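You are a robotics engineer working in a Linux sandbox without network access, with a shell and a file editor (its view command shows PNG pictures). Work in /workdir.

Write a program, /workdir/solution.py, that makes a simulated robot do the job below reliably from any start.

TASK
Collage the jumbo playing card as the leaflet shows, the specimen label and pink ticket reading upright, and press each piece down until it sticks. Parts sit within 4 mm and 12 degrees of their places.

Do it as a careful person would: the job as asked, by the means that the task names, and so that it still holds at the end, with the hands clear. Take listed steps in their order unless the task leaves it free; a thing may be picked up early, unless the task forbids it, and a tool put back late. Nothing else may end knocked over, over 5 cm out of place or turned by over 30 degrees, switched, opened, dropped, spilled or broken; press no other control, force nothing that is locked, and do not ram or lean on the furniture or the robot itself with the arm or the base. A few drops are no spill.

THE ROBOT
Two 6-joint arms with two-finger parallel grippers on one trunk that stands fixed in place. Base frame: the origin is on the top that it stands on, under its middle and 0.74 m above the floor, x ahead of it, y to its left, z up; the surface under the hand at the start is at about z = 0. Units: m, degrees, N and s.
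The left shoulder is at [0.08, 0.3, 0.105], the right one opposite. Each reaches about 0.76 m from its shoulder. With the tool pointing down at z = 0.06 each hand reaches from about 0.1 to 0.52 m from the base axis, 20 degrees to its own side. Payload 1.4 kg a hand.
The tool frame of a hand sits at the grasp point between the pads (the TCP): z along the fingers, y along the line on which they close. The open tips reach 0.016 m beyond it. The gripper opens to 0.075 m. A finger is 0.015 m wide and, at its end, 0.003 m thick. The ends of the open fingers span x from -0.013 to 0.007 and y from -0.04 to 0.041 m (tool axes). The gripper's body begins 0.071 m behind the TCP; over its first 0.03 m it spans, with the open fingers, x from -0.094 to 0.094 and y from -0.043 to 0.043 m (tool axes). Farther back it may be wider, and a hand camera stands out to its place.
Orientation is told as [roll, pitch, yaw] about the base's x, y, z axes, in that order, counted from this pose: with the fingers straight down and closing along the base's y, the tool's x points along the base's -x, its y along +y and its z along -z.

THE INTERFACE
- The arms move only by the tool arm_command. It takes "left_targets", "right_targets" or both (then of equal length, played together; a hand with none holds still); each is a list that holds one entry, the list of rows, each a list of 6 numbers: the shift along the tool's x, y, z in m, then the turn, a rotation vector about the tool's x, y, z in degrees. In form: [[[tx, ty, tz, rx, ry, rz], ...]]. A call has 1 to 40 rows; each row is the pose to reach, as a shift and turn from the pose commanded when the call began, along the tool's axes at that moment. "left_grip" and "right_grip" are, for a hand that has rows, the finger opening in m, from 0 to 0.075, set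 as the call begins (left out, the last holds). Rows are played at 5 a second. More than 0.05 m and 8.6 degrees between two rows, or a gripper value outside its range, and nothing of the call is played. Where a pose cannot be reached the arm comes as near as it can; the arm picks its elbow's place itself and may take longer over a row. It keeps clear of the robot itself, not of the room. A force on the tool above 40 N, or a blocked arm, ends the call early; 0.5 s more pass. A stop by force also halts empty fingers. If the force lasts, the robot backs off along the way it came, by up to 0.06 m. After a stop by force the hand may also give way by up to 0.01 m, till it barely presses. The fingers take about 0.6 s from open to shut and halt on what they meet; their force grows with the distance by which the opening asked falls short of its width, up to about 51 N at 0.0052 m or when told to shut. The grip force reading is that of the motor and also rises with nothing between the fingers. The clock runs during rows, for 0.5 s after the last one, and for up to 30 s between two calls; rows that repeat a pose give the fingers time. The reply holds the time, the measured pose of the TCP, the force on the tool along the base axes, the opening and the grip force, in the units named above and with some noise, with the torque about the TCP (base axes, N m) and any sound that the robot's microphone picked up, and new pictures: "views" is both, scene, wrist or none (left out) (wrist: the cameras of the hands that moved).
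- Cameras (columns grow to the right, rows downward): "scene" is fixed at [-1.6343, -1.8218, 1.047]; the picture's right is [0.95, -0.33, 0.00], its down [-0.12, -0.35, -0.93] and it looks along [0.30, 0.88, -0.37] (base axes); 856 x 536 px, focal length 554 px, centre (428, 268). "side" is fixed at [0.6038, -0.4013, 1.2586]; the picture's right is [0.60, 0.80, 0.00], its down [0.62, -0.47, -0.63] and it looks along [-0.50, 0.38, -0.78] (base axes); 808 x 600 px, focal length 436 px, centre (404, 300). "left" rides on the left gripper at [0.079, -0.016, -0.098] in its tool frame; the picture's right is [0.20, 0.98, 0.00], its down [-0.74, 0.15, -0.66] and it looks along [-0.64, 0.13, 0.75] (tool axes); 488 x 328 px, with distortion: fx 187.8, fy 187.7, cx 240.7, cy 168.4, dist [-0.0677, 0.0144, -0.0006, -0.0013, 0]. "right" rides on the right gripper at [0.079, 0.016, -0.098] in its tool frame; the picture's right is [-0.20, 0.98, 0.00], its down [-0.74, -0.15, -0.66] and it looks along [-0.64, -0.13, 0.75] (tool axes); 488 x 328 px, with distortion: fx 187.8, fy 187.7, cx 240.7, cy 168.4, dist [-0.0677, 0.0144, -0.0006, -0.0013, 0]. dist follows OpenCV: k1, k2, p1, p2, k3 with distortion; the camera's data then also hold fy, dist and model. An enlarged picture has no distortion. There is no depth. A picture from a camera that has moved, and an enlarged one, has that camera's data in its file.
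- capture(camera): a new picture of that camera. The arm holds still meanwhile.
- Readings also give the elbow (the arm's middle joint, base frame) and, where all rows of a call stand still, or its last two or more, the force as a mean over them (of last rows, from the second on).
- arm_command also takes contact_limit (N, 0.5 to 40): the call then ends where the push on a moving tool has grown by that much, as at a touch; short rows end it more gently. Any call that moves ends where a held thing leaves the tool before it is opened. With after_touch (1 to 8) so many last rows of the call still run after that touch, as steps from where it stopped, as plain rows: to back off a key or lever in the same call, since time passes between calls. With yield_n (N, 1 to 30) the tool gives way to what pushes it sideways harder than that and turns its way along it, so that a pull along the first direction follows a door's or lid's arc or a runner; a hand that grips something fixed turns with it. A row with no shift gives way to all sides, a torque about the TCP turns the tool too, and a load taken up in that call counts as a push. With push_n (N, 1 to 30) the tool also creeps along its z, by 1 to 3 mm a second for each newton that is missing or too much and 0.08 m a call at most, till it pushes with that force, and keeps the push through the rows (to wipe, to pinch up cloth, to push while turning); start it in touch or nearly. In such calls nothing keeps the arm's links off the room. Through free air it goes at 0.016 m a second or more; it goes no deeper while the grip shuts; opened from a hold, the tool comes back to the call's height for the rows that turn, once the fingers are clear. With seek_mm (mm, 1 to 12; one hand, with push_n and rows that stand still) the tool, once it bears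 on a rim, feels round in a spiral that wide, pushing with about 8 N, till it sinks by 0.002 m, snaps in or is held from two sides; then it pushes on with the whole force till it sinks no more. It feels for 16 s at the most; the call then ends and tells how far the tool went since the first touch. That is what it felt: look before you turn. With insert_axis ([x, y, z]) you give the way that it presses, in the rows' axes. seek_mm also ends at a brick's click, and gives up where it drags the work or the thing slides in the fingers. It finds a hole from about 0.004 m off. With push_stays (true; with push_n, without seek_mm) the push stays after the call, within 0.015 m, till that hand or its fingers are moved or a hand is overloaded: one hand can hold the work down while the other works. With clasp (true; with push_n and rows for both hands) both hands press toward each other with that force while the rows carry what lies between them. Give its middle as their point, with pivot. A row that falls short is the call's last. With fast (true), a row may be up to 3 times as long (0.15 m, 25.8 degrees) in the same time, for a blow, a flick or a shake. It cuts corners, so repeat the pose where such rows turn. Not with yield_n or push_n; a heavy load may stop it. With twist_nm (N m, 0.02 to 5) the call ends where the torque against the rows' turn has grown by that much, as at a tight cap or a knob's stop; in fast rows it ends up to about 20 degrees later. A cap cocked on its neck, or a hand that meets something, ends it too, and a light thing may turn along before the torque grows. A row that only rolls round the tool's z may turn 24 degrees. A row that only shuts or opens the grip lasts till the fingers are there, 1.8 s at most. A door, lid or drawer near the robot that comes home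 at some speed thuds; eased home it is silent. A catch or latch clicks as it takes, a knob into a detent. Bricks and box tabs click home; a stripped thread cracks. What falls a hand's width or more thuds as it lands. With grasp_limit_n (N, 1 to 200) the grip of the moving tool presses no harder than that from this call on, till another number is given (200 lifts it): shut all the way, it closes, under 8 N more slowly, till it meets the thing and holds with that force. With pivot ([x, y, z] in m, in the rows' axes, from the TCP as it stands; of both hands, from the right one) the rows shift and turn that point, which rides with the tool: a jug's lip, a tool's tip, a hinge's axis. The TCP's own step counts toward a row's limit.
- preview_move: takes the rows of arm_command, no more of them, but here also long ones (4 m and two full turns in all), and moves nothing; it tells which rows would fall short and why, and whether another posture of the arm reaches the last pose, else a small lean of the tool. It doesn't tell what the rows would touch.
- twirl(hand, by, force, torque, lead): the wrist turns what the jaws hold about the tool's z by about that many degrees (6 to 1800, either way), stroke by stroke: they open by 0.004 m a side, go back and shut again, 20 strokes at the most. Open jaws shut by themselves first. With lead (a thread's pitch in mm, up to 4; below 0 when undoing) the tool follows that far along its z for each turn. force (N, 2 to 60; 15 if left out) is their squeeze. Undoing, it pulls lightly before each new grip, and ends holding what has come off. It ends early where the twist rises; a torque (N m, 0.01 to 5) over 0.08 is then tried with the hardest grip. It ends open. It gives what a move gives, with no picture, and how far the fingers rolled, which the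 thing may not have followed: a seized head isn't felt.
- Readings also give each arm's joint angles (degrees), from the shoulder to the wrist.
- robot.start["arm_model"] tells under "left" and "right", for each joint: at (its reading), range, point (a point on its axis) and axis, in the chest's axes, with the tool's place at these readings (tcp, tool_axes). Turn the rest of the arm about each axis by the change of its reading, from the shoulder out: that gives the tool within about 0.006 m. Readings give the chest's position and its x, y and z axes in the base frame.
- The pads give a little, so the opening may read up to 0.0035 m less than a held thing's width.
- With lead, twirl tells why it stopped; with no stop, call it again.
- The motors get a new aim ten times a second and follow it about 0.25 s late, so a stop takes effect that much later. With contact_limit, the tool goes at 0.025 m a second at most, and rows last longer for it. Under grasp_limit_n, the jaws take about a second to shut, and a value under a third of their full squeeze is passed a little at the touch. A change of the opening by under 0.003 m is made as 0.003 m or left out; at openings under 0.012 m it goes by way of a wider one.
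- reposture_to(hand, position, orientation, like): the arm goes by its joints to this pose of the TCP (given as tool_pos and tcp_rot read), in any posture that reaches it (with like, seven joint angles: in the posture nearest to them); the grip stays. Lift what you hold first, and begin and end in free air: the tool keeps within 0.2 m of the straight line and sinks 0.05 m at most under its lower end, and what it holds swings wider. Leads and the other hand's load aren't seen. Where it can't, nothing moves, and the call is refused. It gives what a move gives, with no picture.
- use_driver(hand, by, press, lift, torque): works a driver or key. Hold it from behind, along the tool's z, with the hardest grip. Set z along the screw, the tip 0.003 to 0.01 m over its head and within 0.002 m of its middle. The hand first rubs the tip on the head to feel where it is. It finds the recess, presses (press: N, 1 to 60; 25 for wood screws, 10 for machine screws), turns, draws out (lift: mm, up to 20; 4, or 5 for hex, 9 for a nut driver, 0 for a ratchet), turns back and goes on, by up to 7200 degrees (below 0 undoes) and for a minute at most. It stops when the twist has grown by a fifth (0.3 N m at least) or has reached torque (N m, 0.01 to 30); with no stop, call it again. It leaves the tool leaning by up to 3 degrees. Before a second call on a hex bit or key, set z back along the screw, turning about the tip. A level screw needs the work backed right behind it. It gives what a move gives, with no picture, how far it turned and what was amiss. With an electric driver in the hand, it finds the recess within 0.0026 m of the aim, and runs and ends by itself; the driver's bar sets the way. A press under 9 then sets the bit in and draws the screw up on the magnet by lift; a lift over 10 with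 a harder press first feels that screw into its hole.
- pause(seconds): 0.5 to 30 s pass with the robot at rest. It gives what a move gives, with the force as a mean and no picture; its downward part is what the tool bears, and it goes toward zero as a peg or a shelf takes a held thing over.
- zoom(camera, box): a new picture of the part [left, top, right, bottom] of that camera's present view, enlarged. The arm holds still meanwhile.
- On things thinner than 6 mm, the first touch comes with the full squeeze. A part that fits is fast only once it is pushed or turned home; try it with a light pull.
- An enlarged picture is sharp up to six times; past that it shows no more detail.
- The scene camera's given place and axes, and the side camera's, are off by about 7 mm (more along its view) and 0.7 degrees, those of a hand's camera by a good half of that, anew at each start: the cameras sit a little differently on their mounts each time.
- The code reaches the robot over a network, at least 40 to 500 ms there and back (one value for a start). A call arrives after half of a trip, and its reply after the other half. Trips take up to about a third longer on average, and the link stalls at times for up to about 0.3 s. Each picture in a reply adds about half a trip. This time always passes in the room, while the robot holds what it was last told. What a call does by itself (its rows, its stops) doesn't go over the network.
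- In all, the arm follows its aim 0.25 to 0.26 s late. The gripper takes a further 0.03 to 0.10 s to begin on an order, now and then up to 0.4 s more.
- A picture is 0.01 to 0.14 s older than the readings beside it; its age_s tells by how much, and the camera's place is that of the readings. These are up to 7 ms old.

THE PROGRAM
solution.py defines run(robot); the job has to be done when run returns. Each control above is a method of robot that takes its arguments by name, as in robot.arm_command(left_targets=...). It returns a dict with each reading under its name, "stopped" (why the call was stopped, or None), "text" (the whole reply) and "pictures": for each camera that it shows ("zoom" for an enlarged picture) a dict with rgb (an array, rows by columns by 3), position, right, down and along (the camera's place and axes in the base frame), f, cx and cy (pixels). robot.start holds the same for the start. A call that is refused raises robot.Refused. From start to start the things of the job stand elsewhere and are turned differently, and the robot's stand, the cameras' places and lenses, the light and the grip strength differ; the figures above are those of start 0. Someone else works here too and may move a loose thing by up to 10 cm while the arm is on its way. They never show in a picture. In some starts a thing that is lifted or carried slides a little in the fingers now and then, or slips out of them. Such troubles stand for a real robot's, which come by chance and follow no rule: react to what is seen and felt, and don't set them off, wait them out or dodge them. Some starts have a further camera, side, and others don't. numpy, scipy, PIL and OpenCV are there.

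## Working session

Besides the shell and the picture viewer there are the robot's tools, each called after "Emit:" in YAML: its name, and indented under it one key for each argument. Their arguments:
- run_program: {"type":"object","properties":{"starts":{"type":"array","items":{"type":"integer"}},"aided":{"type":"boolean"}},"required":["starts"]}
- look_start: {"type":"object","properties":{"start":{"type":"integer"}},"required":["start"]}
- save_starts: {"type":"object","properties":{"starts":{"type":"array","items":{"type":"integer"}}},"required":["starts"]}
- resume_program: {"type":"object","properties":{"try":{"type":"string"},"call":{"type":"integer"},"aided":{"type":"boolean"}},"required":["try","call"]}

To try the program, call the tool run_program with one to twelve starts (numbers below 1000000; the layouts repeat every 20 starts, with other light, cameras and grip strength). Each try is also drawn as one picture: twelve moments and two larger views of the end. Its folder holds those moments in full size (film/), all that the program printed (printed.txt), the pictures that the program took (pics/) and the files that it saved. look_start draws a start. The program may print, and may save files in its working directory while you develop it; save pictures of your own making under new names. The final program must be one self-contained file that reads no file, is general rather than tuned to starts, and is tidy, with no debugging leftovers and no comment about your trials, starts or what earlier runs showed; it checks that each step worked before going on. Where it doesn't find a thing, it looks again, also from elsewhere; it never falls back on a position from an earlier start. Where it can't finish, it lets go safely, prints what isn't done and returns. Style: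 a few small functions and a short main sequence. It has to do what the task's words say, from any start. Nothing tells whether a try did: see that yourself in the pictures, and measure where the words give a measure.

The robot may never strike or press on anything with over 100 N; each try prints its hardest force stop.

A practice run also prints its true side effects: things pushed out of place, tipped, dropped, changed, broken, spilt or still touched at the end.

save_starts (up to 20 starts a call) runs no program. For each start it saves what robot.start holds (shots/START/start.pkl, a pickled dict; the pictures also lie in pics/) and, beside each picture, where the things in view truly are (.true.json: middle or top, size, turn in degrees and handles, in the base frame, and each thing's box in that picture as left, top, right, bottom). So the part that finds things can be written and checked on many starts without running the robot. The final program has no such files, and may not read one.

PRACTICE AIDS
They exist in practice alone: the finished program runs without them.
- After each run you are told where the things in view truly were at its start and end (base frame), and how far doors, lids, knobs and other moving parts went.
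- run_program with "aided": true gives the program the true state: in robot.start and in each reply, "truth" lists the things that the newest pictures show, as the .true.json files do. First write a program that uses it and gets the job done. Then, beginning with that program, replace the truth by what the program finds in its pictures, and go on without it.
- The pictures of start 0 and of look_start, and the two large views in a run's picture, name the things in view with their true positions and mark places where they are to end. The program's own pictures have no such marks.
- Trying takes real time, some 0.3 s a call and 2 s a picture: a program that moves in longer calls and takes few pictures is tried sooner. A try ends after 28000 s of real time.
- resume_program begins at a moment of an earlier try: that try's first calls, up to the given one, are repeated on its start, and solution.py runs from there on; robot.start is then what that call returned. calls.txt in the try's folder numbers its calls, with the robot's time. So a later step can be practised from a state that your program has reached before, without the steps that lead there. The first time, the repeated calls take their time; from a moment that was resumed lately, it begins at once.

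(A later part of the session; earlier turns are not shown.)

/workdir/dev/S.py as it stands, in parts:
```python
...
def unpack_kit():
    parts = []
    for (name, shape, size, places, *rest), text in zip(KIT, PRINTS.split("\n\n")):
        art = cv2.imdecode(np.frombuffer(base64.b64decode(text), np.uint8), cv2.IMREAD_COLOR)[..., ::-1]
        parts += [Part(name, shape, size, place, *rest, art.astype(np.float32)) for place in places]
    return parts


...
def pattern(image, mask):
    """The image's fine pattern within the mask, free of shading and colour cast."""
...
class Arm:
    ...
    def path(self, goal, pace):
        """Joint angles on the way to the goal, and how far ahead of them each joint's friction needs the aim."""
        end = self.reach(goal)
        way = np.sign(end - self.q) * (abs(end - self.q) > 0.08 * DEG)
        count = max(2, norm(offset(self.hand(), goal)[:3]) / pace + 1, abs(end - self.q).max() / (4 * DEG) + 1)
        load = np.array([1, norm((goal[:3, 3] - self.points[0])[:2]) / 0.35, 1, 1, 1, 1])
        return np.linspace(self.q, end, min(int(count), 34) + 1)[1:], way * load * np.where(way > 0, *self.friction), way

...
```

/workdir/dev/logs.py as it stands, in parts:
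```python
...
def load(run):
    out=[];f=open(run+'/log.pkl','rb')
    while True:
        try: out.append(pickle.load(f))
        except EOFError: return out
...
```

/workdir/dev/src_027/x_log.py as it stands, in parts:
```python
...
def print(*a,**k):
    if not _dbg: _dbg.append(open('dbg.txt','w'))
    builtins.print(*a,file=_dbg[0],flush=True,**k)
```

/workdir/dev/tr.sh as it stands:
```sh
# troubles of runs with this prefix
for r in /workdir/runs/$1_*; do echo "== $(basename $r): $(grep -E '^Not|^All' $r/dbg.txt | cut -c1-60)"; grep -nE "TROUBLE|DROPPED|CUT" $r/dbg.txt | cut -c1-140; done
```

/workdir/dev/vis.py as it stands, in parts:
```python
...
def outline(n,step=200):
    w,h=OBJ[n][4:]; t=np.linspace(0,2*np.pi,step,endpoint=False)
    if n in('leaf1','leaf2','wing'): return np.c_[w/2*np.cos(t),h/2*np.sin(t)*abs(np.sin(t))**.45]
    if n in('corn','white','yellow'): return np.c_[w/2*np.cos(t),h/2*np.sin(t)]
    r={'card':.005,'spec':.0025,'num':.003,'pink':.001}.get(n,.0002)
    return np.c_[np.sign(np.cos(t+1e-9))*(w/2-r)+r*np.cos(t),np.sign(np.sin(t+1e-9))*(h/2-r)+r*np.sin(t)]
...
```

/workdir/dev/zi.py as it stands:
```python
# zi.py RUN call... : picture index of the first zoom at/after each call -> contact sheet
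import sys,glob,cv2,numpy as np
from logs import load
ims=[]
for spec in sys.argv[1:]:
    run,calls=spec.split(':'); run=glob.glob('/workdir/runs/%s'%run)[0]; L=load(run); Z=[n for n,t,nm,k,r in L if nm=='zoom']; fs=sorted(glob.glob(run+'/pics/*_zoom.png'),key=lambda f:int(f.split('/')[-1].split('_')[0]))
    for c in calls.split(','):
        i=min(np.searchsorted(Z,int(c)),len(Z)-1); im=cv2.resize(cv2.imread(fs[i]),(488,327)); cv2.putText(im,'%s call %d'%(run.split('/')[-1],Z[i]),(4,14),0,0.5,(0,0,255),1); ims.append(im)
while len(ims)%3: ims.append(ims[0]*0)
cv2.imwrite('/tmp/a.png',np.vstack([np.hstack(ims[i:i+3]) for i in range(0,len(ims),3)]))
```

Emit:
run_program:
  starts: [20,22,24,25,30,31,32,33,34,35]

```text
start 20: the program ran to its end; ended at 926 s after 491 calls; force stops 0; side effects: none; picture: runs/043_start20/film.png
truly, at the start (base frame, m): sky panel middle [0.435, 0.16, 0.02], turned -90.0 degrees; blue script strip middle [0.435, 0.25, 0.02], turned -90.0 degrees; lace border middle [0.265, 0.185, 0.02], turned -90.0 degrees; specimen label middle [0.33, 0.16, 0.02], turned -90.0 degrees; pink ticket middle [0.33, 0.24, 0.02], turned -90.0 degrees; finch cutout middle [0.45, -0.104, 0.02], turned -90.0 degrees; large cornflower middle [0.45, -0.185, 0.02], turned -90.0 degrees; bird number label middle [0.29, 0.3, 0.02], turned 0.0 degrees; wing cutout middle [0.36, -0.105, 0.02], turned -70.0 degrees; small white flower middle [0.36, -0.175, 0.02], turned -90.0 degrees; yellow flower center middle [0.36, -0.24, 0.02], turned -90.0 degrees; king of clubs card middle [0.365, 0.02, 0.011], turned -90.0 degrees; collage project board middle [0.365, 0.02, 0.009], turned -90.0 degrees; collage leaflet middle [0.629,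 0.03, 0.133], turned -90.0 degrees
truly, at the end (base frame, m): sky panel middle [0.377, 0.012, 0.014], turned -90.0 degrees; blue script strip middle [0.37, 0.052, 0.014], turned -90.0 degrees; lace border middle [0.31, 0.02, 0.014], turned -90.0 degrees; specimen label middle [0.325, 0.042, 0.014], turned -90.0 degrees; pink ticket middle [0.326, 0.007, 0.014], turned -90.0 degrees; finch cutout middle [0.401, 0.011, 0.018], turned -90.0 degrees; large cornflower middle [0.367, 0.012, 0.018], turned -90.0 degrees; leaf cutout middle [0.342, -0.003, 0.018], turned -82.0 degrees; leaf cutout middle [0.342, 0.025, 0.018], turned -98.0 degrees; bird number label middle [0.382, 0.051, 0.018], turned 0.0 degrees; wing cutout middle [0.401, 0.011, 0.022], turned -50.0 degrees; small white flower middle [0.367, 0.012, 0.022], turned -90.0 degrees; yellow flower center middle [0.367, 0.012, 0.026], turned -91.0 degrees; king of clubs card middle [0.365, 0.02, 0.011], turned -90.0 degrees; collage project board middle [0.365, 0.02, 0.009], turned -90.0 degrees

start 22: the program ran to its end; ended at 1096 s after 515 calls; force stops 0; side effects: none; picture: runs/043_start22/film.png
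truly, at the start (base frame, m): sky panel middle [0.385, 0.26, 0.02], turned -90.0 degrees; blue script strip middle [0.385, 0.35, 0.02], turned -90.0 degrees; lace border middle [0.215, 0.285, 0.02], turned -90.0 degrees; specimen label middle [0.28, 0.26, 0.02], turned -90.0 degrees; pink ticket middle [0.28, 0.34, 0.02], turned -90.0 degrees; finch cutout middle [0.4, -0.004, 0.02], turned -90.0 degrees; large cornflower middle [0.4, -0.085, 0.02], turned -90.0 degrees; leaf cutout middle [0.215, -0.005, 0.02], turned -90.0 degrees; leaf cutout middle [0.215, -0.075, 0.02], turned -90.0 degrees; bird number label middle [0.24, 0.4, 0.02], turned 0.0 degrees; wing cutout middle [0.31, -0.005, 0.02], turned -70.0 degrees; small white flower middle [0.31, -0.075, 0.02], turned -90.0 degrees; yellow flower center middle [0.31, -0.14, 0.02], turned -90.0 degrees; king of clubs card middle [0.315, 0.12, 0.011], turned -90.0 degrees; collage project board middle [0.315, 0.12, 0.009], turned -90.0 degrees; collage leaflet middle [0.581, 0.107, 0.133], turned -89.0 degrees
truly, at the end (base frame, m): sky panel middle [0.328, 0.111, 0.014], turned -90.0 degrees; blue script strip middle [0.32, 0.151, 0.014], turned -90.0 degrees; lace border middle [0.261, 0.119, 0.014], turned -90.0 degrees; specimen label middle [0.277, 0.141, 0.014], turned -89.0 degrees; pink ticket middle [0.276, 0.106, 0.014], turned -89.0 degrees; finch cutout middle [0.352, 0.111, 0.018], turned -90.0 degrees; large cornflower middle [0.317, 0.111, 0.018], turned -90.0 degrees; leaf cutout middle [0.293, 0.096, 0.018], turned -82.0 degrees; leaf cutout middle [0.292, 0.124, 0.018], turned -98.0 degrees; bird number label middle [0.331, 0.151, 0.018], turned 0.0 degrees; wing cutout middle [0.35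, 0.111, 0.022], turned -50.0 degrees; small white flower middle [0.316, 0.112, 0.022], turned -90.0 degrees; yellow flower center middle [0.317, 0.111, 0.026], turned -90.0 degrees; king of clubs card middle [0.315, 0.119, 0.011], turned -90.0 degrees; collage project board middle [0.315, 0.12, 0.009], turned -90.0 degrees; collage leaflet middle [0.581, 0.107, 0.133], turned -89.0 degrees

start 24: the program ran to its end; ended at 881 s after 480 calls; force stops 0; side effects: none; picture: runs/043_start24/film.png
truly, at the start (base frame, m): sky panel middle [0.385, 0.26, 0.02], turned -90.0 degrees; blue script strip middle [0.385, 0.35, 0.02], turned -90.0 degrees; lace border middle [0.215, 0.285, 0.02], turned -90.0 degrees; finch cutout middle [0.4, -0.004, 0.02], turned -90.0 degrees; large cornflower middle [0.4, -0.085, 0.02], turned -90.0 degrees; small white flower middle [0.31, -0.075, 0.02], turned -90.0 degrees; king of clubs card middle [0.315, 0.12, 0.011], turned -90.0 degrees; collage project board middle [0.315, 0.12, 0.009], turned -90.0 degrees; collage leaflet middle [0.585, 0.12, 0.133], turned -90.0 degrees
truly, at the end (base frame, m): sky panel middle [0.327, 0.111, 0.014], turned -90.0 degrees; blue script strip middle [0.32, 0.152, 0.014], turned -90.0 degrees; lace border middle [0.26, 0.12, 0.014], turned -90.0 degrees; specimen label middle [0.275, 0.141, 0.014], turned -90.0 degrees; pink ticket middle [0.276, 0.107, 0.014], turned -89.0 degrees; finch cutout middle [0.352, 0.112, 0.018], turned -90.0 degrees; large cornflower middle [0.316, 0.111, 0.018], turned -90.0 degrees; leaf cutout middle [0.292, 0.097, 0.018], turned -82.0 degrees; leaf cutout middle [0.292, 0.125, 0.018], turned -98.0 degrees; bird number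 label middle [0.331, 0.151, 0.018], turned 0.0 degrees; wing cutout middle [0.35, 0.111, 0.022], turned -50.0 degrees; small white flower middle [0.316, 0.111, 0.022], turned -90.0 degrees; yellow flower center middle [0.316, 0.111, 0.026], turned -90.0 degrees; king of clubs card middle [0.315, 0.119, 0.011], turned -90.0 degrees; collage project board middle [0.315, 0.12, 0.009], turned -90.0 degrees; collage leaflet middle [0.585, 0.12, 0.133], turned -90.0 degrees

start 25: the program ran to its end; ended at 962 s after 470 calls; force stops 0; side effects: none; picture: runs/043_start25/film.png
truly, at the start (base frame, m): sky panel middle [0.435, 0.11, 0.02], turned -90.0 degrees; blue script strip middle [0.435, 0.2, 0.02], turned -90.0 degrees; lace border middle [0.265, 0.135, 0.02], turned -90.0 degrees; specimen label middle [0.33, 0.11, 0.02], turned -90.0 degrees; pink ticket middle [0.33, 0.19, 0.02], turned -90.0 degrees; finch cutout middle [0.45, -0.154, 0.02], turned -90.0 degrees; large cornflower middle [0.45, -0.235, 0.02], turned -90.0 degrees; leaf cutout middle [0.265, -0.155, 0.02], turned -90.0 degrees; leaf cutout middle [0.265, -0.225, 0.02], turned -90.0 degrees; bird number label middle [0.29, 0.25, 0.02], turned 0.0 degrees; wing cutout middle [0.36, -0.155, 0.02], turned -70.0 degrees; small white flower middle [0.36, -0.225, 0.02], turned -90.0 degrees; yellow flower center middle [0.36, -0.29, 0.02], turned -90.0 degrees; king of clubs card middle [0.365, -0.03, 0.011], turned -90.0 degrees; collage project board middle [0.365, -0.03, 0.009], turned -90.0 degrees; collage leaflet middle [0.629, -0.036, 0.133], turned -90.0 degrees
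truly, at the end (base frame, m): sky panel middle [0.378, -0.036, 0.014], turned -90.0 degrees; blue script strip middle [0.37, 0.003, 0.014], turned -90.0 degrees; lace border middle [0.31, -0.029, 0.014], turned -90.0 degrees; pink ticket middle [0.326, -0.042, 0.014], turned -90.0 degrees; finch cutout middle [0.402, -0.038, 0.018], turned -90.0 degrees; large cornflower middle [0.366, -0.037, 0.018], turned -90.0 degrees; leaf cutout middle [0.342, -0.049, 0.018], turned -82.0 degrees; leaf cutout middle [0.343, -0.023, 0.018], turned -98.0 degrees; bird number label middle [0.381, 0.003, 0.018], turned 0.0 degrees; wing cutout middle [0.401, -0.039, 0.022], turned 130.0 degrees; small white flower middle [0.366, -0.038, 0.022], turned -90.0 degrees; yellow flower center middle [0.365, -0.037, 0.026], turned -91.0 degrees; king of clubs card middle [0.364, -0.029, 0.011], turned -90.0 degrees; collage project board middle [0.365, -0.03, 0.009], turned -90.0 degrees

start 30: the program ran to its end; ended at 844 s after 458 calls; force stops 0; side effects: none; picture: runs/043_start30/film.png
truly, at the start (base frame, m): sky panel middle [0.385, 0.21, 0.02], turned -90.0 degrees; blue script strip middle [0.385, 0.3, 0.02], turned -90.0 degrees; lace border middle [0.215, 0.235, 0.02], turned -90.0 degrees; specimen label middle [0.28, 0.21, 0.02], turned -90.0 degrees; pink ticket middle [0.28, 0.29, 0.02], turned -90.0 degrees; finch cutout middle [0.4, -0.054, 0.02], turned -90.0 degrees; large cornflower middle [0.4, -0.135, 0.02], turned -90.0 degrees; leaf cutout middle [0.215, -0.055, 0.02], turned -90.0 degrees; leaf cutout middle [0.215, -0.125, 0.02], turned -90.0 degrees; bird number label middle [0.24, 0.35, 0.02], turned 0.0 degrees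; small white flower middle [0.31, -0.125, 0.02], turned -90.0 degrees; king of clubs card middle [0.315, 0.07, 0.011], turned -90.0 degrees; collage project board middle [0.315, 0.07, 0.009], turned -90.0 degrees; collage leaflet middle [0.585, 0.07, 0.133], turned -90.0 degrees
truly, at the end (base frame, m): sky panel middle [0.328, 0.061, 0.014], turned -90.0 degrees; blue script strip middle [0.32, 0.102, 0.014], turned -90.0 degrees; lace border middle [0.26, 0.069, 0.014], turned -90.0 degrees; specimen label middle [0.275, 0.091, 0.014], turned -90.0 degrees; pink ticket middle [0.276, 0.056, 0.014], turned -89.0 degrees; finch cutout middle [0.351, 0.061, 0.018], turned -90.0 degrees; large cornflower middle [0.316, 0.062, 0.018], turned -90.0 degrees; leaf cutout middle [0.292, 0.048, 0.018], turned -82.0 degrees; leaf cutout middle [0.292, 0.075, 0.018], turned -98.0 degrees; bird number label middle [0.331, 0.102, 0.018], turned 1.0 degrees; wing cutout middle [0.351, 0.061, 0.022], turned -50.0 degrees; small white flower middle [0.316, 0.062, 0.022], turned -90.0 degrees; yellow flower center middle [0.316, 0.061, 0.026], turned -90.0 degrees; collage project board middle [0.315, 0.07, 0.009], turned -90.0 degrees; king of clubs card middle [0.314, 0.069, 0.011], turned -90.0 degrees

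start 31: the program ran to its end; ended at 933 s after 495 calls; force stops 0; side effects: none; picture: runs/043_start31/film.png
truly, at the start (base frame, m): sky panel middle [0.385, 0.16, 0.02], turned -90.0 degrees; blue script strip middle [0.385, 0.25, 0.02], turned -90.0 degrees; lace border middle [0.215, 0.185, 0.02], turned -90.0 degrees; specimen label middle [0.28, 0.16, 0.02], turned -90.0 degrees; pink ticket middle [0.28, 0.24, 0.02], turned -90.0 degrees; finch cutout middle [0.4, -0.104, 0.02], turned -90.0 degrees; large cornflower middle [0.4, -0.185, 0.02], turned -90.0 degrees; leaf cutout middle [0.215, -0.105, 0.02], turned -90.0 degrees; leaf cutout middle [0.215, -0.175, 0.02], turned -90.0 degrees; bird number label middle [0.24, 0.3, 0.02], turned 0.0 degrees; small white flower middle [0.31, -0.175, 0.02], turned -90.0 degrees; yellow flower center middle [0.31, -0.24, 0.02], turned -90.0 degrees; king of clubs card middle [0.315, 0.02, 0.011], turned -90.0 degrees; collage project board middle [0.315, 0.02, 0.009], turned -90.0 degrees; collage leaflet middle [0.585, 0.02, 0.133], turned -90.0 degrees
truly, at the end (base frame, m): sky panel middle [0.327, 0.013, 0.014], turned -90.0 degrees; blue script strip middle [0.32, 0.052, 0.014], turned -90.0 degrees; lace border middle [0.261, 0.02, 0.014], turned -90.0 degrees; specimen label middle [0.275, 0.042, 0.014], turned -90.0 degrees; pink ticket middle [0.275, 0.008, 0.014], turned -90.0 degrees; finch cutout middle [0.351, 0.012, 0.018], turned -90.0 degrees; large cornflower middle [0.316, 0.013, 0.018], turned -90.0 degrees; leaf cutout middle [0.293, 0.026, 0.018], turned -98.0 degrees; leaf cutout middle [0.292, -0.003, 0.018], turned -82.0 degrees; bird number label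 middle [0.331, 0.052, 0.018], turned 0.0 degrees; wing cutout middle [0.35, 0.012, 0.022], turned -50.0 degrees; small white flower middle [0.317, 0.013, 0.022], turned -91.0 degrees; yellow flower center middle [0.315, 0.013, 0.026], turned -90.0 degrees; king of clubs card middle [0.314, 0.02, 0.011], turned -90.0 degrees; collage project board middle [0.315, 0.02, 0.009], turned -90.0 degrees

start 32: the program ran to its end; ended at 880 s after 478 calls; force stops 0; side effects: none; picture: runs/043_start32/film.png
truly, at the start (base frame, m): sky panel middle [0.385, 0.06, 0.02], turned -90.0 degrees; blue script strip middle [0.385, 0.15, 0.02], turned -90.0 degrees; finch cutout middle [0.4, -0.204, 0.02], turned -90.0 degrees; large cornflower middle [0.4, -0.285, 0.02], turned -90.0 degrees; small white flower middle [0.31, -0.275, 0.02], turned -90.0 degrees; yellow flower center middle [0.31, -0.34, 0.02], turned -90.0 degrees; king of clubs card middle [0.315, -0.08, 0.011], turned -90.0 degrees; collage project board middle [0.315, -0.08, 0.009], turned -90.0 degrees; collage leaflet middle [0.585, -0.08, 0.133], turned -90.0 degrees
truly, at the end (base frame, m): sky panel middle [0.327, -0.087, 0.014], turned -90.0 degrees; blue script strip middle [0.319, -0.047, 0.014], turned -90.0 degrees; pink ticket middle [0.276, -0.094, 0.014], turned -90.0 degrees; finch cutout middle [0.353, -0.088, 0.018], turned -90.0 degrees; large cornflower middle [0.316, -0.088, 0.018], turned -90.0 degrees; leaf cutout middle [0.293, -0.073, 0.018], turned -98.0 degrees; leaf cutout middle [0.293, -0.101, 0.018], turned -82.0 degrees; bird number label middle [0.332, -0.048, 0.018], turned 0.0 degrees; wing cutout middle [0.351, -0.089, 0.022],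 turned -50.0 degrees; small white flower middle [0.316, -0.087, 0.022], turned -90.0 degrees; yellow flower center middle [0.316, -0.087, 0.026], turned -90.0 degrees; king of clubs card middle [0.315, -0.08, 0.011], turned -90.0 degrees; collage project board middle [0.315, -0.08, 0.009], turned -90.0 degrees

start 33: the program ran to its end; ended at 910 s after 489 calls; force stops 0; side effects: none; picture: runs/043_start33/film.png
truly, at the start (base frame, m): sky panel middle [0.435, 0.11, 0.02], turned -90.0 degrees; blue script strip middle [0.435, 0.2, 0.02], turned -90.0 degrees; lace border middle [0.265, 0.135, 0.02], turned -90.0 degrees; specimen label middle [0.33, 0.11, 0.02], turned -90.0 degrees; pink ticket middle [0.33, 0.19, 0.02], turned -90.0 degrees; finch cutout middle [0.45, -0.154, 0.02], turned -90.0 degrees; large cornflower middle [0.45, -0.235, 0.02], turned -90.0 degrees; bird number label middle [0.29, 0.25, 0.02], turned 0.0 degrees; wing cutout middle [0.36, -0.155, 0.02], turned -70.0 degrees; small white flower middle [0.36, -0.225, 0.02], turned -90.0 degrees; yellow flower center middle [0.36, -0.29, 0.02], turned -90.0 degrees; king of clubs card middle [0.365, -0.03, 0.011], turned -90.0 degrees; collage project board middle [0.365, -0.03, 0.009], turned -90.0 degrees; collage leaflet middle [0.635, -0.03, 0.133], turned -90.0 degrees
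truly, at the end (base frame, m): sky panel middle [0.378, -0.036, 0.014], turned -90.0 degrees; blue script strip middle [0.37, 0.002, 0.014], turned -89.0 degrees; lace border middle [0.311, -0.03, 0.014], turned -90.0 degrees; specimen label middle [0.326, -0.008, 0.014], turned -90.0 degrees; pink ticket middle [0.326, -0.043, 0.014], turned -90.0 degrees; finch cutout middle [0.402, -0.038, 0.018], turned -90.0 degrees; large cornflower middle [0.365, -0.038, 0.018], turned -90.0 degrees; leaf cutout middle [0.342, -0.051, 0.018], turned -82.0 degrees; leaf cutout middle [0.342, -0.024, 0.018], turned -98.0 degrees; bird number label middle [0.381, 0.002, 0.018], turned 0.0 degrees; wing cutout middle [0.401, -0.039, 0.022], turned -50.0 degrees; small white flower middle [0.366, -0.037, 0.022], turned -90.0 degrees; yellow flower center middle [0.366, -0.038, 0.026], turned -90.0 degrees; king of clubs card middle [0.364, -0.029, 0.011], turned -90.0 degrees; collage project board middle [0.365, -0.03, 0.009], turned -90.0 degrees

start 34: the program ran to its end; ended at 1171 s after 606 calls; force stops 0; side effects: none; picture: runs/043_start34/film.png
truly, at the start (base frame, m): sky panel middle [0.435, 0.16, 0.02], turned -90.0 degrees; blue script strip middle [0.435, 0.25, 0.02], turned -90.0 degrees; pink ticket middle [0.33, 0.24, 0.02], turned -90.0 degrees; finch cutout middle [0.45, -0.104, 0.02], turned -90.0 degrees; large cornflower middle [0.45, -0.185, 0.02], turned -90.0 degrees; bird number label middle [0.29, 0.3, 0.02], turned 0.0 degrees; wing cutout middle [0.36, -0.105, 0.02], turned -70.0 degrees; small white flower middle [0.36, -0.175, 0.02], turned -90.0 degrees; yellow flower center middle [0.36, -0.24, 0.02], turned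 -90.0 degrees; king of clubs card middle [0.365, 0.02, 0.011], turned -90.0 degrees; collage project board middle [0.365, 0.02, 0.009], turned -90.0 degrees; grooved wall middle [0.49, -0.314, -0.167], turned 90.0 degrees; collage leaflet middle [0.635, 0.02, 0.133], turned -90.0 degrees
truly, at the end (base frame, m): sky panel middle [0.376, 0.013, 0.014], turned -90.0 degrees; blue script strip middle [0.369, 0.053, 0.014], turned -90.0 degrees; lace border middle [0.311, 0.021, 0.014], turned -90.0 degrees; specimen label middle [0.326, 0.041, 0.014], turned -90.0 degrees; pink ticket middle [0.326, 0.008, 0.014], turned -90.0 degrees; finch cutout middle [0.402, 0.014, 0.018], turned -89.0 degrees; large cornflower middle [0.366, 0.012, 0.018], turned -90.0 degrees; leaf cutout middle [0.342, 0.027, 0.018], turned -98.0 degrees; leaf cutout middle [0.343, -0.001, 0.018], turned -82.0 degrees; bird number label middle [0.382, 0.053, 0.018], turned 0.0 degrees; wing cutout middle [0.4, 0.012, 0.022], turned 130.0 degrees; small white flower middle [0.367, 0.012, 0.022], turned -90.0 degrees; yellow flower center middle [0.366, 0.012, 0.026], turned -91.0 degrees; grooved wall middle [0.49, -0.314, -0.167], turned 90.0 degrees; king of clubs card middle [0.365, 0.02, 0.011], turned -90.0 degrees; collage project board middle [0.365, 0.02, 0.009], turned -90.0 degrees

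start 35: the program ran to its end; ended at 945 s after 477 calls; force stops 0; side effects: none; picture: runs/043_start35/film.png
truly, at the start (base frame, m): sky panel middle [0.385, 0.21, 0.02], turned -90.0 degrees; blue script strip middle [0.385, 0.3, 0.02], turned -90.0 degrees; lace border middle [0.215, 0.235, 0.02], turned -90.0 degrees; finch cutout middle [0.4, -0.054, 0.02], turned -90.0 degrees; large cornflower middle [0.4, -0.135, 0.02], turned -90.0 degrees; king of clubs card middle [0.315, 0.07, 0.011], turned -90.0 degrees; collage project board middle [0.315, 0.07, 0.009], turned -90.0 degrees; collage leaflet middle [0.585, 0.07, 0.133], turned -90.0 degrees
truly, at the end (base frame, m): sky panel middle [0.328, 0.061, 0.014], turned -90.0 degrees; blue script strip middle [0.32, 0.101, 0.014], turned -90.0 degrees; lace border middle [0.26, 0.07, 0.014], turned -90.0 degrees; specimen label middle [0.276, 0.091, 0.014], turned -90.0 degrees; finch cutout middle [0.352, 0.06, 0.018], turned -90.0 degrees; large cornflower middle [0.317, 0.061, 0.018], turned -90.0 degrees; leaf cutout middle [0.292, 0.047, 0.018], turned -82.0 degrees; leaf cutout middle [0.292, 0.076, 0.018], turned -98.0 degrees; bird number label middle [0.332, 0.101, 0.018], turned 0.0 degrees; wing cutout middle [0.351, 0.061, 0.022], turned -50.0 degrees; small white flower middle [0.316, 0.061, 0.022], turned -90.0 degrees; yellow flower center middle [0.316, 0.061, 0.026], turned -90.0 degrees; collage project board middle [0.315, 0.07, 0.009], turned -90.0 degrees; king of clubs card middle [0.314, 0.069, 0.011], turned -90.0 degrees
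```

```bash
cd /workdir; sh dev/tr.sh 043; for s in 25 34; do grep -nE "spot wing" runs/043_start$s/dbg.txt; grep -A14 -E "^wing (l|r)" runs/043_start$s/dbg.txt | cut -c1-150; done; grep -h "spot wing" runs/043*/dbg.txt runs/02[67]*/dbg.txt | awk '$4>0.7' | cut -c1-70
```

```text
== 043_start20: All pieces are in their places and pressed down.
== 043_start22: All pieces are in their places and pressed down.
== 043_start24: All pieces are in their places and pressed down.
== 043_start25: All pieces are in their places and pressed down.
== 043_start30: All pieces are in their places and pressed down.
== 043_start31: All pieces are in their places and pressed down.
== 043_start32: All pieces are in their places and pressed down.
== 043_start33: All pieces are in their places and pressed down.
== 043_start34: All pieces are in their places and pressed down.
140:TROUBLE leaf it lies askew call 284
158:TROUBLE leaf it lies askew call 314
== 043_start35: All pieces are in their places and pressed down.
21:  spot wing  0.58 0.97 [ 362.1 -149.6    6.1] 112.5 1.5
wing right [0. 0. 0.] call 337 
   like 0.98   loose [ 362.4 -141.7    7.9] 112.7 tilt 0.0 moved [-1.8  4.7  1.8]
   like 0.98   loose [ 362.4 -140.7    7.7] 112.8 tilt 0.0 moved [-0.1  1.  -0.1]
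   pick gap [-0.2 -0.1 -9.2]
   like 0.98   loose [ 362.1 -140.1    8. ] 112.8 tilt 0.0 moved [-0.3  0.6  0.3]
   pick gap [-0.8 -0.5 -0.5]
   grip 10.9 12.0 9.0
   like 0.96   both 0.92 card moved [-1.2 -0.9 -0.1] fix [1.2 0.  0.1] held [-0.2 -0.2  4.5] [0.1 0.  0.2] lift 5.0 gap [  0.5  -0.9 -16.6]
   like 0.97   both 0.93 card moved [ 0.6 -0.2 -0. ] fix [ 0.1 -0.1 -0. ] held [-0.2 -0.2  4.6] [0.1 0.  0.1] lift 5.0 gap [ 1.   0.3 -3.4]
   like 0.96   both 0.93 card moved [-0.   0.2 -0. ] fix [-0.   0.  -0.1] held [-0.2 -0.2  4.4] [0.2 0.  0.1] lift 5.0 gap [-0.1  0.3 -0.7]
   like 0.97   both 0.94 card moved [0.8 0.7 0.1] fix [-1.   0.  -0.1] 
   CHECK wing [0.2 0.1 0.1] [0.1 0.  0.1]
   press 26 [ 2.3  1.1 14.7] [-0.8  0.5 -1.6]
   like 0.97   both 0.95 card moved [0.1 0.  0. ] fix [-0.3  0.   0. ] 
   CHECK wing [ 0.2 -0.   0.3] [-0.   0.   0.2]
24:  spot wing  0.38 0.10 [513.  165.2   5. ] 92.0 3.8
209:  spot wing  0.41 0.96 [ 361.1 -111.8   10.8] 108.9 1.7
wing right [0. 0. 0.] call 463 
   like 0.98   loose [ 363.6 -117.7   14.3] 108.9 tilt 0.0 moved [ 2.4 -6.   3.5]
   like 0.98   loose [ 363.2 -116.6   14.2] 108.8 tilt 0.0 moved [-0.4  1.2 -0.1]
   pick gap [-0.3  1.1 -9.2]
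   like 0.98   loose [ 363.  -115.6   14.2] 109.1 tilt 0.0 moved [-0.2  1.  -0. ]
   pick gap [-1.4  0.   0.6]
   like 0.98   loose [ 362.9 -115.8   14.3] 109.0 tilt 0.0 moved [-0.1 -0.2  0.1]
   pick gap [-0.8 -1.2  0.6]
   like 0.98   loose [ 363.  -115.8   14.2] 109.0 tilt 0.0 moved [ 0.1  0.  -0.1]
   pick gap [-0.5 -1.1  0.4]
   grip 11.0 12.0 21.0
   like 0.97   both 0.80 card moved [-2.  -2.1  0.8] fix [-4.3  0.3 -0.4] held [-0.8 -0.3  5.2] [0.1 0.1 0.6] lift 5.0 gap [ -0.2  -1.5 -10. ]
   like 0.97   both 0.80 card moved [0.  0.4 0. ] fix [ 0.1  0.2 -0.2] held [-0.9 -0.3  5.3] [0.  0.1 0.6] lift 5.0 gap [ 1.3  0.1 -3.5]
   like 0.96   both 0.80 card moved [ 0.1 -0.3 -0. ] fix [ 0.2  0.1 -0. ] held [-0.9 -0.3  5.4] [0.  0.  0.6] lift 5.0 gap [ 1.  -0.2 -0. ]
   like 0.99   both 0.90 card moved [2.6 1.8 0.3] fix [-0.1 -0.1 -0.1] 
  spot wing  0.49 0.99 [ 360.2 -113.6    9.4] -70.7 1.6
  spot wing  0.69 0.98 [309.1   3.   11.1] -67.6 10.5
  spot wing  0.63 0.98 [309.6  -5.    7.9] -67.2 1.0
  spot wing  0.58 0.97 [ 362.1 -149.6    6.1] 112.5 1.5
  spot wing  0.41 0.98 [312.  -53.4   8.7] -71.6 1.2
  spot wing  0.43 0.99 [ 311.5 -114.     9.3] -70.5 0.9
  spot wing  0.46 0.99 [ 307.8 -209.8   10.9] -69.4 1.9
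  spot wing  0.40 0.99 [ 362.7 -156.5    8.4] -71.1 0.9
  spot wing  0.41 0.96 [ 361.1 -111.8   10.8] 108.9 1.7
  spot wing  0.71 0.97 [311.8 -58.8   8.3] -70.3 3.5
  spot wing 0.45 0.99 [ 360.5 -114.    11.2] -70.7 0.9
  spot wing 0.45 0.99 [360.  -47.2   8.7] -68.0 0.3
  spot wing 0.68 0.97 [ 360.6 -156.1    8.1] -67.2 3.1
  spot wing 0.68 0.98 [ 313.3 -201.7    8.3] -72.7 0.9
  spot wing 0.40 0.99 [309.2 -55.2   5.4] -71.3 3.1
  spot wing 0.68 0.97 [ 311.1 -111.9    6.9] -70.4 1.5
  spot wing 0.49 0.99 [359.5 -47.5   9.1] -68.3 0.8
  spot wing 0.77 0.98 [358.7 -53.4   6.7] -68.0 2.8
  spot wing 0.70 0.97 [ 361.2 -108.5    5.6] -69.3 0.8
  spot wing 0.69 0.98 [310.    4.6   6.9] -69.2 0.6
  spot wing 0.73 0.97 [309.6 -12.2   7.9] -66.4 1.6
  spot wing 0.62 0.96 [ 362.  -156.3    7.4] -71.4 1.4
  spot wing 0.51 0.99 [ 309.1 -209.2    8.6] -69.5 0.5
  spot wing 0.71 0.96 [312.2 -58.7   8.9] -70.7 0.4
  spot wing 0.54 0.99 [ 316.6 -114.7    8.3] -74.6 0.7
  spot wing 0.39 0.99 [308.   10.7   6.5] -68.5 0.8
  spot wing 0.39 0.99 [305.3   8.9   3.4] -68.6 3.1
  spot wing 0.42 0.99 [358.3 -48.3   8. ] -68.2 0.6
  spot wing 0.43 0.99 [356.6 -48.1   9.5] -67.5 1.4
```

```bash
cd /workdir/dev; cat > /tmp/w.py <<'EOF'
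import sys; sys.path.insert(0,'/workdir/dev')
from S import *
ims=[]
for p in unpack_kit():
    if p.alike>1:
        a=p.art; m=np.zeros(a.shape[:2],np.uint8); px=p.outline[:,:2]*(1,-1)*p.scale*0.93+(np.array(a.shape[1::-1])-1)/2
        cv2.fillPoly(m,[np.round(px).astype(np.int32)],1)
        A=pattern(a,m); B=pattern(np.ascontiguousarray(a[::-1,::-1]),m); print(p.name,a.shape,round(float((A*B).sum()/norm(A)/norm(B)),3))
        b=cv2.resize(np.vstack([a,a[::-1,::-1]]),None,fx=300/a.shape[1],fy=300/a.shape[1],interpolation=cv2.INTER_CUBIC)
        c=np.zeros((620,300,3)); c[:len(b)]=b[:620]; ims.append(c)
cv2.imwrite('/tmp/a.png',np.hstack([ims[i] for i in (0,1,4,5)])[:450,:,::-1].clip(0,255))
EOF
python /tmp/w.py; sed -n '128,172p' ../runs/043_start34/dbg.txt | cut -c1-170
```

```text
lace border (48, 252, 3) 0.439
leaf (64, 116, 3) 0.377
leaf (64, 116, 3) 0.377
cornflower (111, 111, 3) 0.302
wing (64, 96, 3) 0.211
number label (48, 126, 3) 0.445
white flower (108, 108, 3) 0.345
yellow centre (68, 68, 3) 0.143
   like 0.97   loose [ 267.  -186.3    8.4] -91.2 tilt 0.0 moved [-0.1  0.1  0. ]
   pick gap [-1.4 -1.2 -0. ]
   grip 11.0 12.0 20.7
   like 0.94   both 0.96 card moved [ 1.2 -1.1  0.3] fix [-1.9  0.3  0.1] held [-0.8  0.1  5.1] [   0.1   -0.2 -179.8] lift 5.0 gap [  0.6  -1.8 -11.7]
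   like 0.91   both 0.96 card moved [ 0.5 -0.4 -0.1] fix [-0.   0.  -0.1] held [ 0.4 -0.6 -0.3] [   7.     3.  -178.9] lift 5.0 gap [-0.8 -1.8  1.7]
   like 0.95   both 0.97 card moved [-0.3  0.4  0.6] fix [-1.  -0.1  0.2] held [ 2.7 -0.5  0.2] [   7.    3. -179.] lift 5.0 gap [-0.3 -2.5  1.9]
   like 0.95   both 0.97 card moved [ 0.8 -0.7 -0.1] fix [ 0.2 -0.  -0. ] held [ 2.8 -0.6  0. ] [   7.     3.1 -178.9] lift 5.0 gap [ 0.2 -1.3  3.1]
   like 0.96   both 0.97 card moved [-0.1  0.4 -0. ] fix [ 0.3 -0.   0.1] held [ 2.8 -0.6 -0.1] [   7.     3.3 -178.9] lift 5.0 gap [-1.5 -0.9  0.4]
   like 0.95   both 0.97 card moved [-0.4  0.4  0.1] fix [-0.1  0.1 -0. ] held [ 2.9 -0.6 -0.2] [   7.1    3.2 -178.9] lift 5.0 gap [-0.9 -0.1  2.1]
   like 0.97   both 0.97 card moved [-0.3 -0.3  0.1] fix [ 0.3  0.  -0. ] 
   CHECK leaf [4.2 0.4 0.4] [ 0.   0.1 -1.1]
leaf: it lies askew
TROUBLE leaf it lies askew call 284
leaf left [0. 0. 0.] call 284 
   like 0.98   loose [348.8   2.   11.1] -85.6 tilt 0.0 moved [7.7 2.8 2.7]
   like 0.98   loose [347.9   1.9  11. ] -85.7 tilt 0.0 moved [-0.9 -0.  -0.1]
   pick gap [-0.5 -1.  -6.3]
   like 0.97   loose [347.5   1.9  10.5] -85.8 tilt 0.0 moved [-0.4 -0.1 -0.5]
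   pick gap [-1.1 -1.2 -1.1]
   like 0.97   loose [346.9   1.4  10.6] -86.0 tilt 0.1 moved [-0.6 -0.5  0.1]
   pick gap [-1.2 -1.2 -1.3]
   like 0.97   loose [346.8   1.   10.4] -86.0 tilt 0.1 moved [-0.1 -0.3 -0.3]
   pick gap [-1.4 -0.9 -0.7]
   grip 11.0 12.0 12.0
   like 0.97   both 0.91 card moved [ 6.5  0.5 -0.1] fix [ 0.1  1.1 -0.2] held [-0.3 -0.5  5.1] [-0.1  0.1  0.1] lift 5.0 gap [  3.8   1.9 -19.8]
   like 0.92   both 0.92 card moved [-0.7 -0.6  0. ] fix [-0.2  0.2 -0. ] held [-2.1 -0.4  4.2] [-0.   0.2  0.1] lift 5.0 gap [-0.7 -4.5 -2.7]
   like 0.90   both 0.92 card moved [0.9 0.4 0.1] fix [0.  0.  0.1] held [-2.1 -0.4  4.3] [-0.1  0.1  0.1] lift 5.0 gap [0.4 0.2 1. ]
   like 0.98   both 0.93 card moved [-0.1  0.6 -0. ] fix [0.2 0.  0. ] 
   CHECK leaf [3.4 0.2 1. ] [-0.   0.  -0.3]
leaf: it lies askew
TROUBLE leaf it lies askew call 314
leaf left [0. 0. 0.] call 314 
   like 0.98   loose [347.3   0.6   9.3] -85.0 tilt 0.0 moved [-0.2 -0.1  0.4]
   like 0.98   loose [347.7   0.    9. ] -85.0 tilt 0.0 moved [ 0.4 -0.6 -0.3]
   pick gap [ 1.1 -0.8 -8.5]
   like 0.97   loose [347.8  -0.3   8.8] -84.9 tilt 0.0 moved [ 0.1 -0.3 -0.2]
   pick gap [-0.3 -0.4 -1.6]
   like 0.97   loose [347.8  -0.    8.7] -84.9 tilt 0.0 moved [ 0.   0.3 -0. ]
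   pick gap [-0.4 -0.4 -1.6]
   like 0.97   loose [347.7  -0.4   8.6] -85.0 tilt 0.0 moved [-0.2 -0.3 -0.2]
   pick gap [-0.9  0.2 -1.5]
   grip 11.0 12.0 11.8
   like 0.97   both 0.91 card moved [0.5 0.6 0.1] fix [ 0.4 -0.   0.1] held [-0.3 -0.3  2.8] [ 0.1  0.1 -0. ] lift 5.0 gap [ -2.8   0.9 -18.2]
   like 0.97   both 0.92 card moved [-0.6 -0.7 -0.1] fix [-0.5 -0.1 -0.1] held [-0.2 -0.2  2.7] [ 0.2  0.  -0. ] lift 5.0 gap [-0.9 -2.  -3.2]
   like 0.97   both 0.92 card moved [-0.2 -0.6 -0. ] fix [-0.3  0.1 -0.1] held [-0.2 -0.2  2.6] [ 0.2  0.  -0. ] lift 5.0 gap [-0.3 -0.7  1.1][ WARN:0@0.717] global loadsave.cpp:1063 imwrite_ Unsupported depth image for selected encoder is fallbacked to CV_8U.
```

View /tmp/a.png

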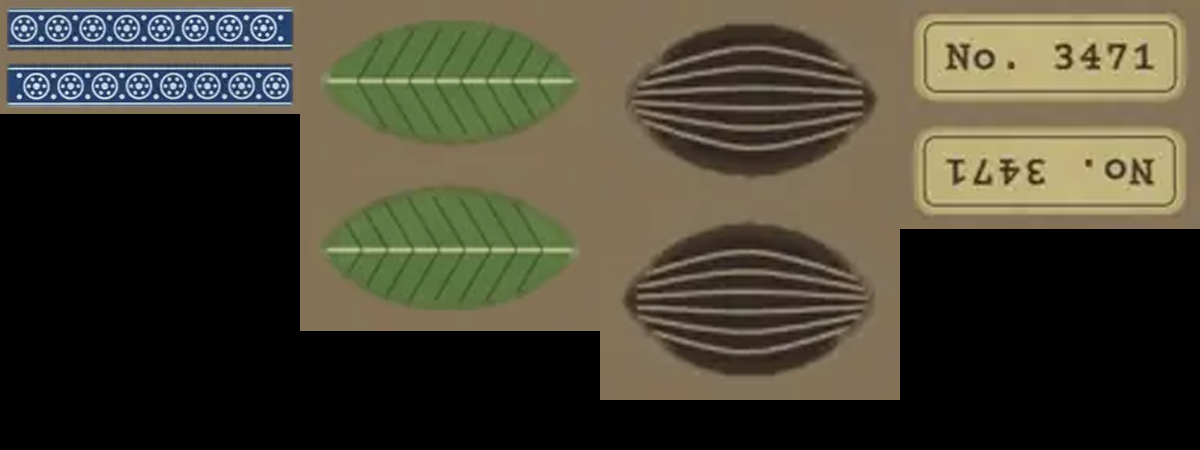

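```bash
cd /workdir/dev; cat ds.py logs.py; sed -n 1,60p vis.py
```

```text
import vis,time,pickle,sys,glob,os
import S
from S import *
np.set_printoptions(precision=2,suppress=True,linewidth=200)
NAMES=['card','sky','lace','strip','pink','spec','leaf1','leaf2','corn','finch','wing','num','white','yellow']
P=dict(zip(NAMES,unpack_kit()))
RUNS={'013_start0':(.365,.02),'013_start11':(.315,.02),'013_start5':(.365,-.03),'013_start10':(.315,.07)}
def data(run):
    """tag, side, picture, read hand, given mount, opening"""
    L=vis.load('../runs/'+run); st=L[0][4]
    gm={s:inv(vis.read(st,s)@HAND)@camera_pose(st['pictures'][s]) for s in('left','right')}
    for n,t,c,p,r in vis.pics('../runs/'+run):
        if n: yield t,c,p,camera_pose(p)@inv(gm[c]),gm[c],r[c+'_width']
def mkview(p,hand,mount,w): return View(p,hand,mount,[apply(hand,s) for s in finger_solids(w)])
import pickle,glob,json,cv2,os
from kin import *
np.set_printoptions(precision=4,suppress=True,linewidth=220)
def load(run):
    out=[];f=open(run+'/log.pkl','rb')
    while True:
        try: out.append(pickle.load(f))
        except EOFError: return out
def read(r,s): return pose(r[s+'_tool_pos'],rpy(*r[s+'_tcp_rot']))
def qread(r,s): return np.array(r[s+'_joint angles'])[J]
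def pics(run):
    """(call, tag, side, pic, last reading)"""
    L=load(run); files=sorted(glob.glob(run+'/pics/*.png')); out=[]; last=L[0][4]; it=[f for f in files if not os.path.basename(f).startswith('000')]
    for n,tag,name,kw,r in L:
        if 'left_tool_pos' in r: last=r
        for c,p in r['pictures'].items():
            if n==0: f=run+f'/pics/000_{c}.png'
            else:
                f=[x for x in it if x.endswith(f'_{c}.png')][0]; it.remove(f)
            p=dict(p); p['rgb']=cv2.imread(f)[...,::-1].copy()
            out.append((n,tag,kw.get('camera',c),p,last))
    return out
from logs import *
def campose(pic):
    R=np.c_[pic['right'],pic['down'],pic['along']]
    return pose(pic['position'],Rot.from_matrix(R).as_matrix())
def pix(pic,P):
    x=P[...,0]/np.maximum(P[...,2],1e-3); y=P[...,1]/np.maximum(P[...,2],1e-3)
    if 'dist' in pic:
        k1,k2,p1,p2,k3=pic['dist']; r2=np.minimum(x*x+y*y,4); g=1+k1*r2+k2*r2*r2
        x,y=x*g+2*p1*x*y+p2*(r2+2*x*x), y*g+p1*(r2+2*y*y)+2*p2*x*y
    return np.stack([pic['cx']+pic['f']*x+OFF,pic['cy']+pic.get('fy',pic['f'])*y+OFF],-1)
OFF=-0.5
def grid(w,h,res):
    W,H=int(round(w/res)),int(round(h/res))
    X,Y=np.meshgrid((np.arange(W)-(W-1)/2)*res,((H-1)/2-np.arange(H))*res)
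    return np.stack([X,Y,0*X],-1)
def apply(T,P): return P@T[:3,:3].T+T[:3,3]
def rectify(pic,T,G,interp=cv2.INTER_LINEAR):
    """T: object in camera frame"""
    uv=pix(pic,apply(T,G)).astype(np.float32)
    res=G[0,1,0]-G[0,0,0]; s=pic['f']*res/T[2,3]
    im=pic['rgb'].astype(np.float32)
    if s>1.2: im=cv2.GaussianBlur(im,(0,0),0.4*s)
    h,w=im.shape[:2]
    ok=(uv[...,0]>0)&(uv[...,0]<w-1)&(uv[...,1]>0)&(uv[...,1]<h-1)
    return cv2.remap(im,uv,None,interp,borderMode=cv2.BORDER_REPLICATE),ok
def Rz(d): return Rot.from_euler('z',d,degrees=True).as_matrix()
# name: board x, y, top z, yaw, w, h
OBJ={'card':(0,0,.012,-90,.085,.124),'sky':(0.07,0.14,.022,-90,.056,.084),'strip':(0.07,0.23,.022,-90,.015,.069),'lace':(-0.1,0.165,.022,-90,.08,.012),'spec':(-0.035,0.14,.022,-90,.034,.013),'pink':(-0.035,0.22,.022,-90,.026,.013),'num':(-0.075,0.28,.022,0,.038,.012),
 'finch':(0.085,-0.124,.022,-90,.031,.032),'corn':(0.085,-0.205,.022,-90,.033,.033),'leaf1':(-0.1,-0.195,.022,-90,.025,.012),'leaf2':(-0.1,-0.125,.022,-90,.025,.012),'wing':(-0.005,-0.125,.022,-70,.02,.012),'white':(-0.005,-0.195,.022,-90,.023,.023),'yellow':(-0.005,-0.26,.022,-90,.013,.013)}
def true_pose(n,B):
    x,y,z,yaw=OBJ[n][:4]; return pose([B[0]+x,B[1]+y,z],Rz(yaw))
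inv=np.linalg.inv
def mblur(x,m,s):
    a=cv2.GaussianBlur(x*m[...,None],(0,0),s,borderType=cv2.BORDER_CONSTANT); b=cv2.GaussianBlur(m,(0,0),s,borderType=cv2.BORDER_CONSTANT)
    return a/(b[...,None]+1e-4)
def detail(im,m,s):
    x=np.sqrt(im+8)
    a=mblur(x,m,s); b=mblur(x,m,3.5*s)
    return (a-b)/(b+1e-3)
def normal_eq(pic,T,tpl,mask,G,s):
    im,ok=rectify(pic,T,G); m=(mask&ok).astype(np.float32)
    if m.sum()<30: return None
    res=G[0,1,0]-G[0,0,0]
    a=detail(im,m,s/res); b=detail(tpl,m,s/res)
    sel=cv2.erode(m,np.ones((3,3)),borderValue=0)>0
    if sel.sum()<30: return None
    a/=a[sel].std(); b/=b[sel].std(); c=(a+b)/2
    gx=np.gradient(c,axis=1)[sel]/res; gy=-np.gradient(c,axis=0)[sel]/res
    P=G[sel]; ray=P-inv(T)[:3,3]
    g=np.stack([gx,gy,-(gx*ray[:,:1]+gy*ray[:,1:2])/ray[:,2:]],-1)
    Jm=np.concatenate([g,np.cross(P[:,None],g)],-1).reshape(-1,6)
    r=(b-a)[sel]; w=np.repeat(1/(1+(r**2).mean(1)/0.5),3); r=r.ravel()
    k=(res/max(s,res))**2/3/12
    return k*(Jm.T*w)@Jm,k*(Jm.T*w)@r,(a*b)[sel].mean()
def skew(v): return np.cross(np.eye(3),v)
def adj(T):
    A=np.zeros((6,6)); A[:3,:3]=A[3:,3:]=T[:3,:3]; A[:3,3:]=skew(T[:3,3])@T[:3,:3]; return A
def expm(d): return pose(d[:3],rotv(d[3:]))
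def outline(n,step=200):
    w,h=OBJ[n][4:]; t=np.linspace(0,2*np.pi,step,endpoint=False)
```

```bash
cd /workdir/dev; python - <<'EOF'
from logs import load
L=load('/workdir/runs/043_start34')
print([(n,k['camera'][0]) for n,t,nm,k,r in L if nm=='zoom' and 255<n<316])
EOF
```

```text
[(261, 'r'), (264, 'r'), (270, 'r'), (272, 'r'), (276, 'r'), (279, 'r'), (283, 'r'), (286, 'l'), (288, 'l'), (292, 'l'), (294, 'l'), (297, 'l'), (304, 'l'), (306, 'l'), (309, 'l'), (313, 'l'), (315, 'l')]
```

```bash
cd /workdir/dev; python zi.py 043_start34:261,264,270,304,306,309
```

```text
(no output)
```

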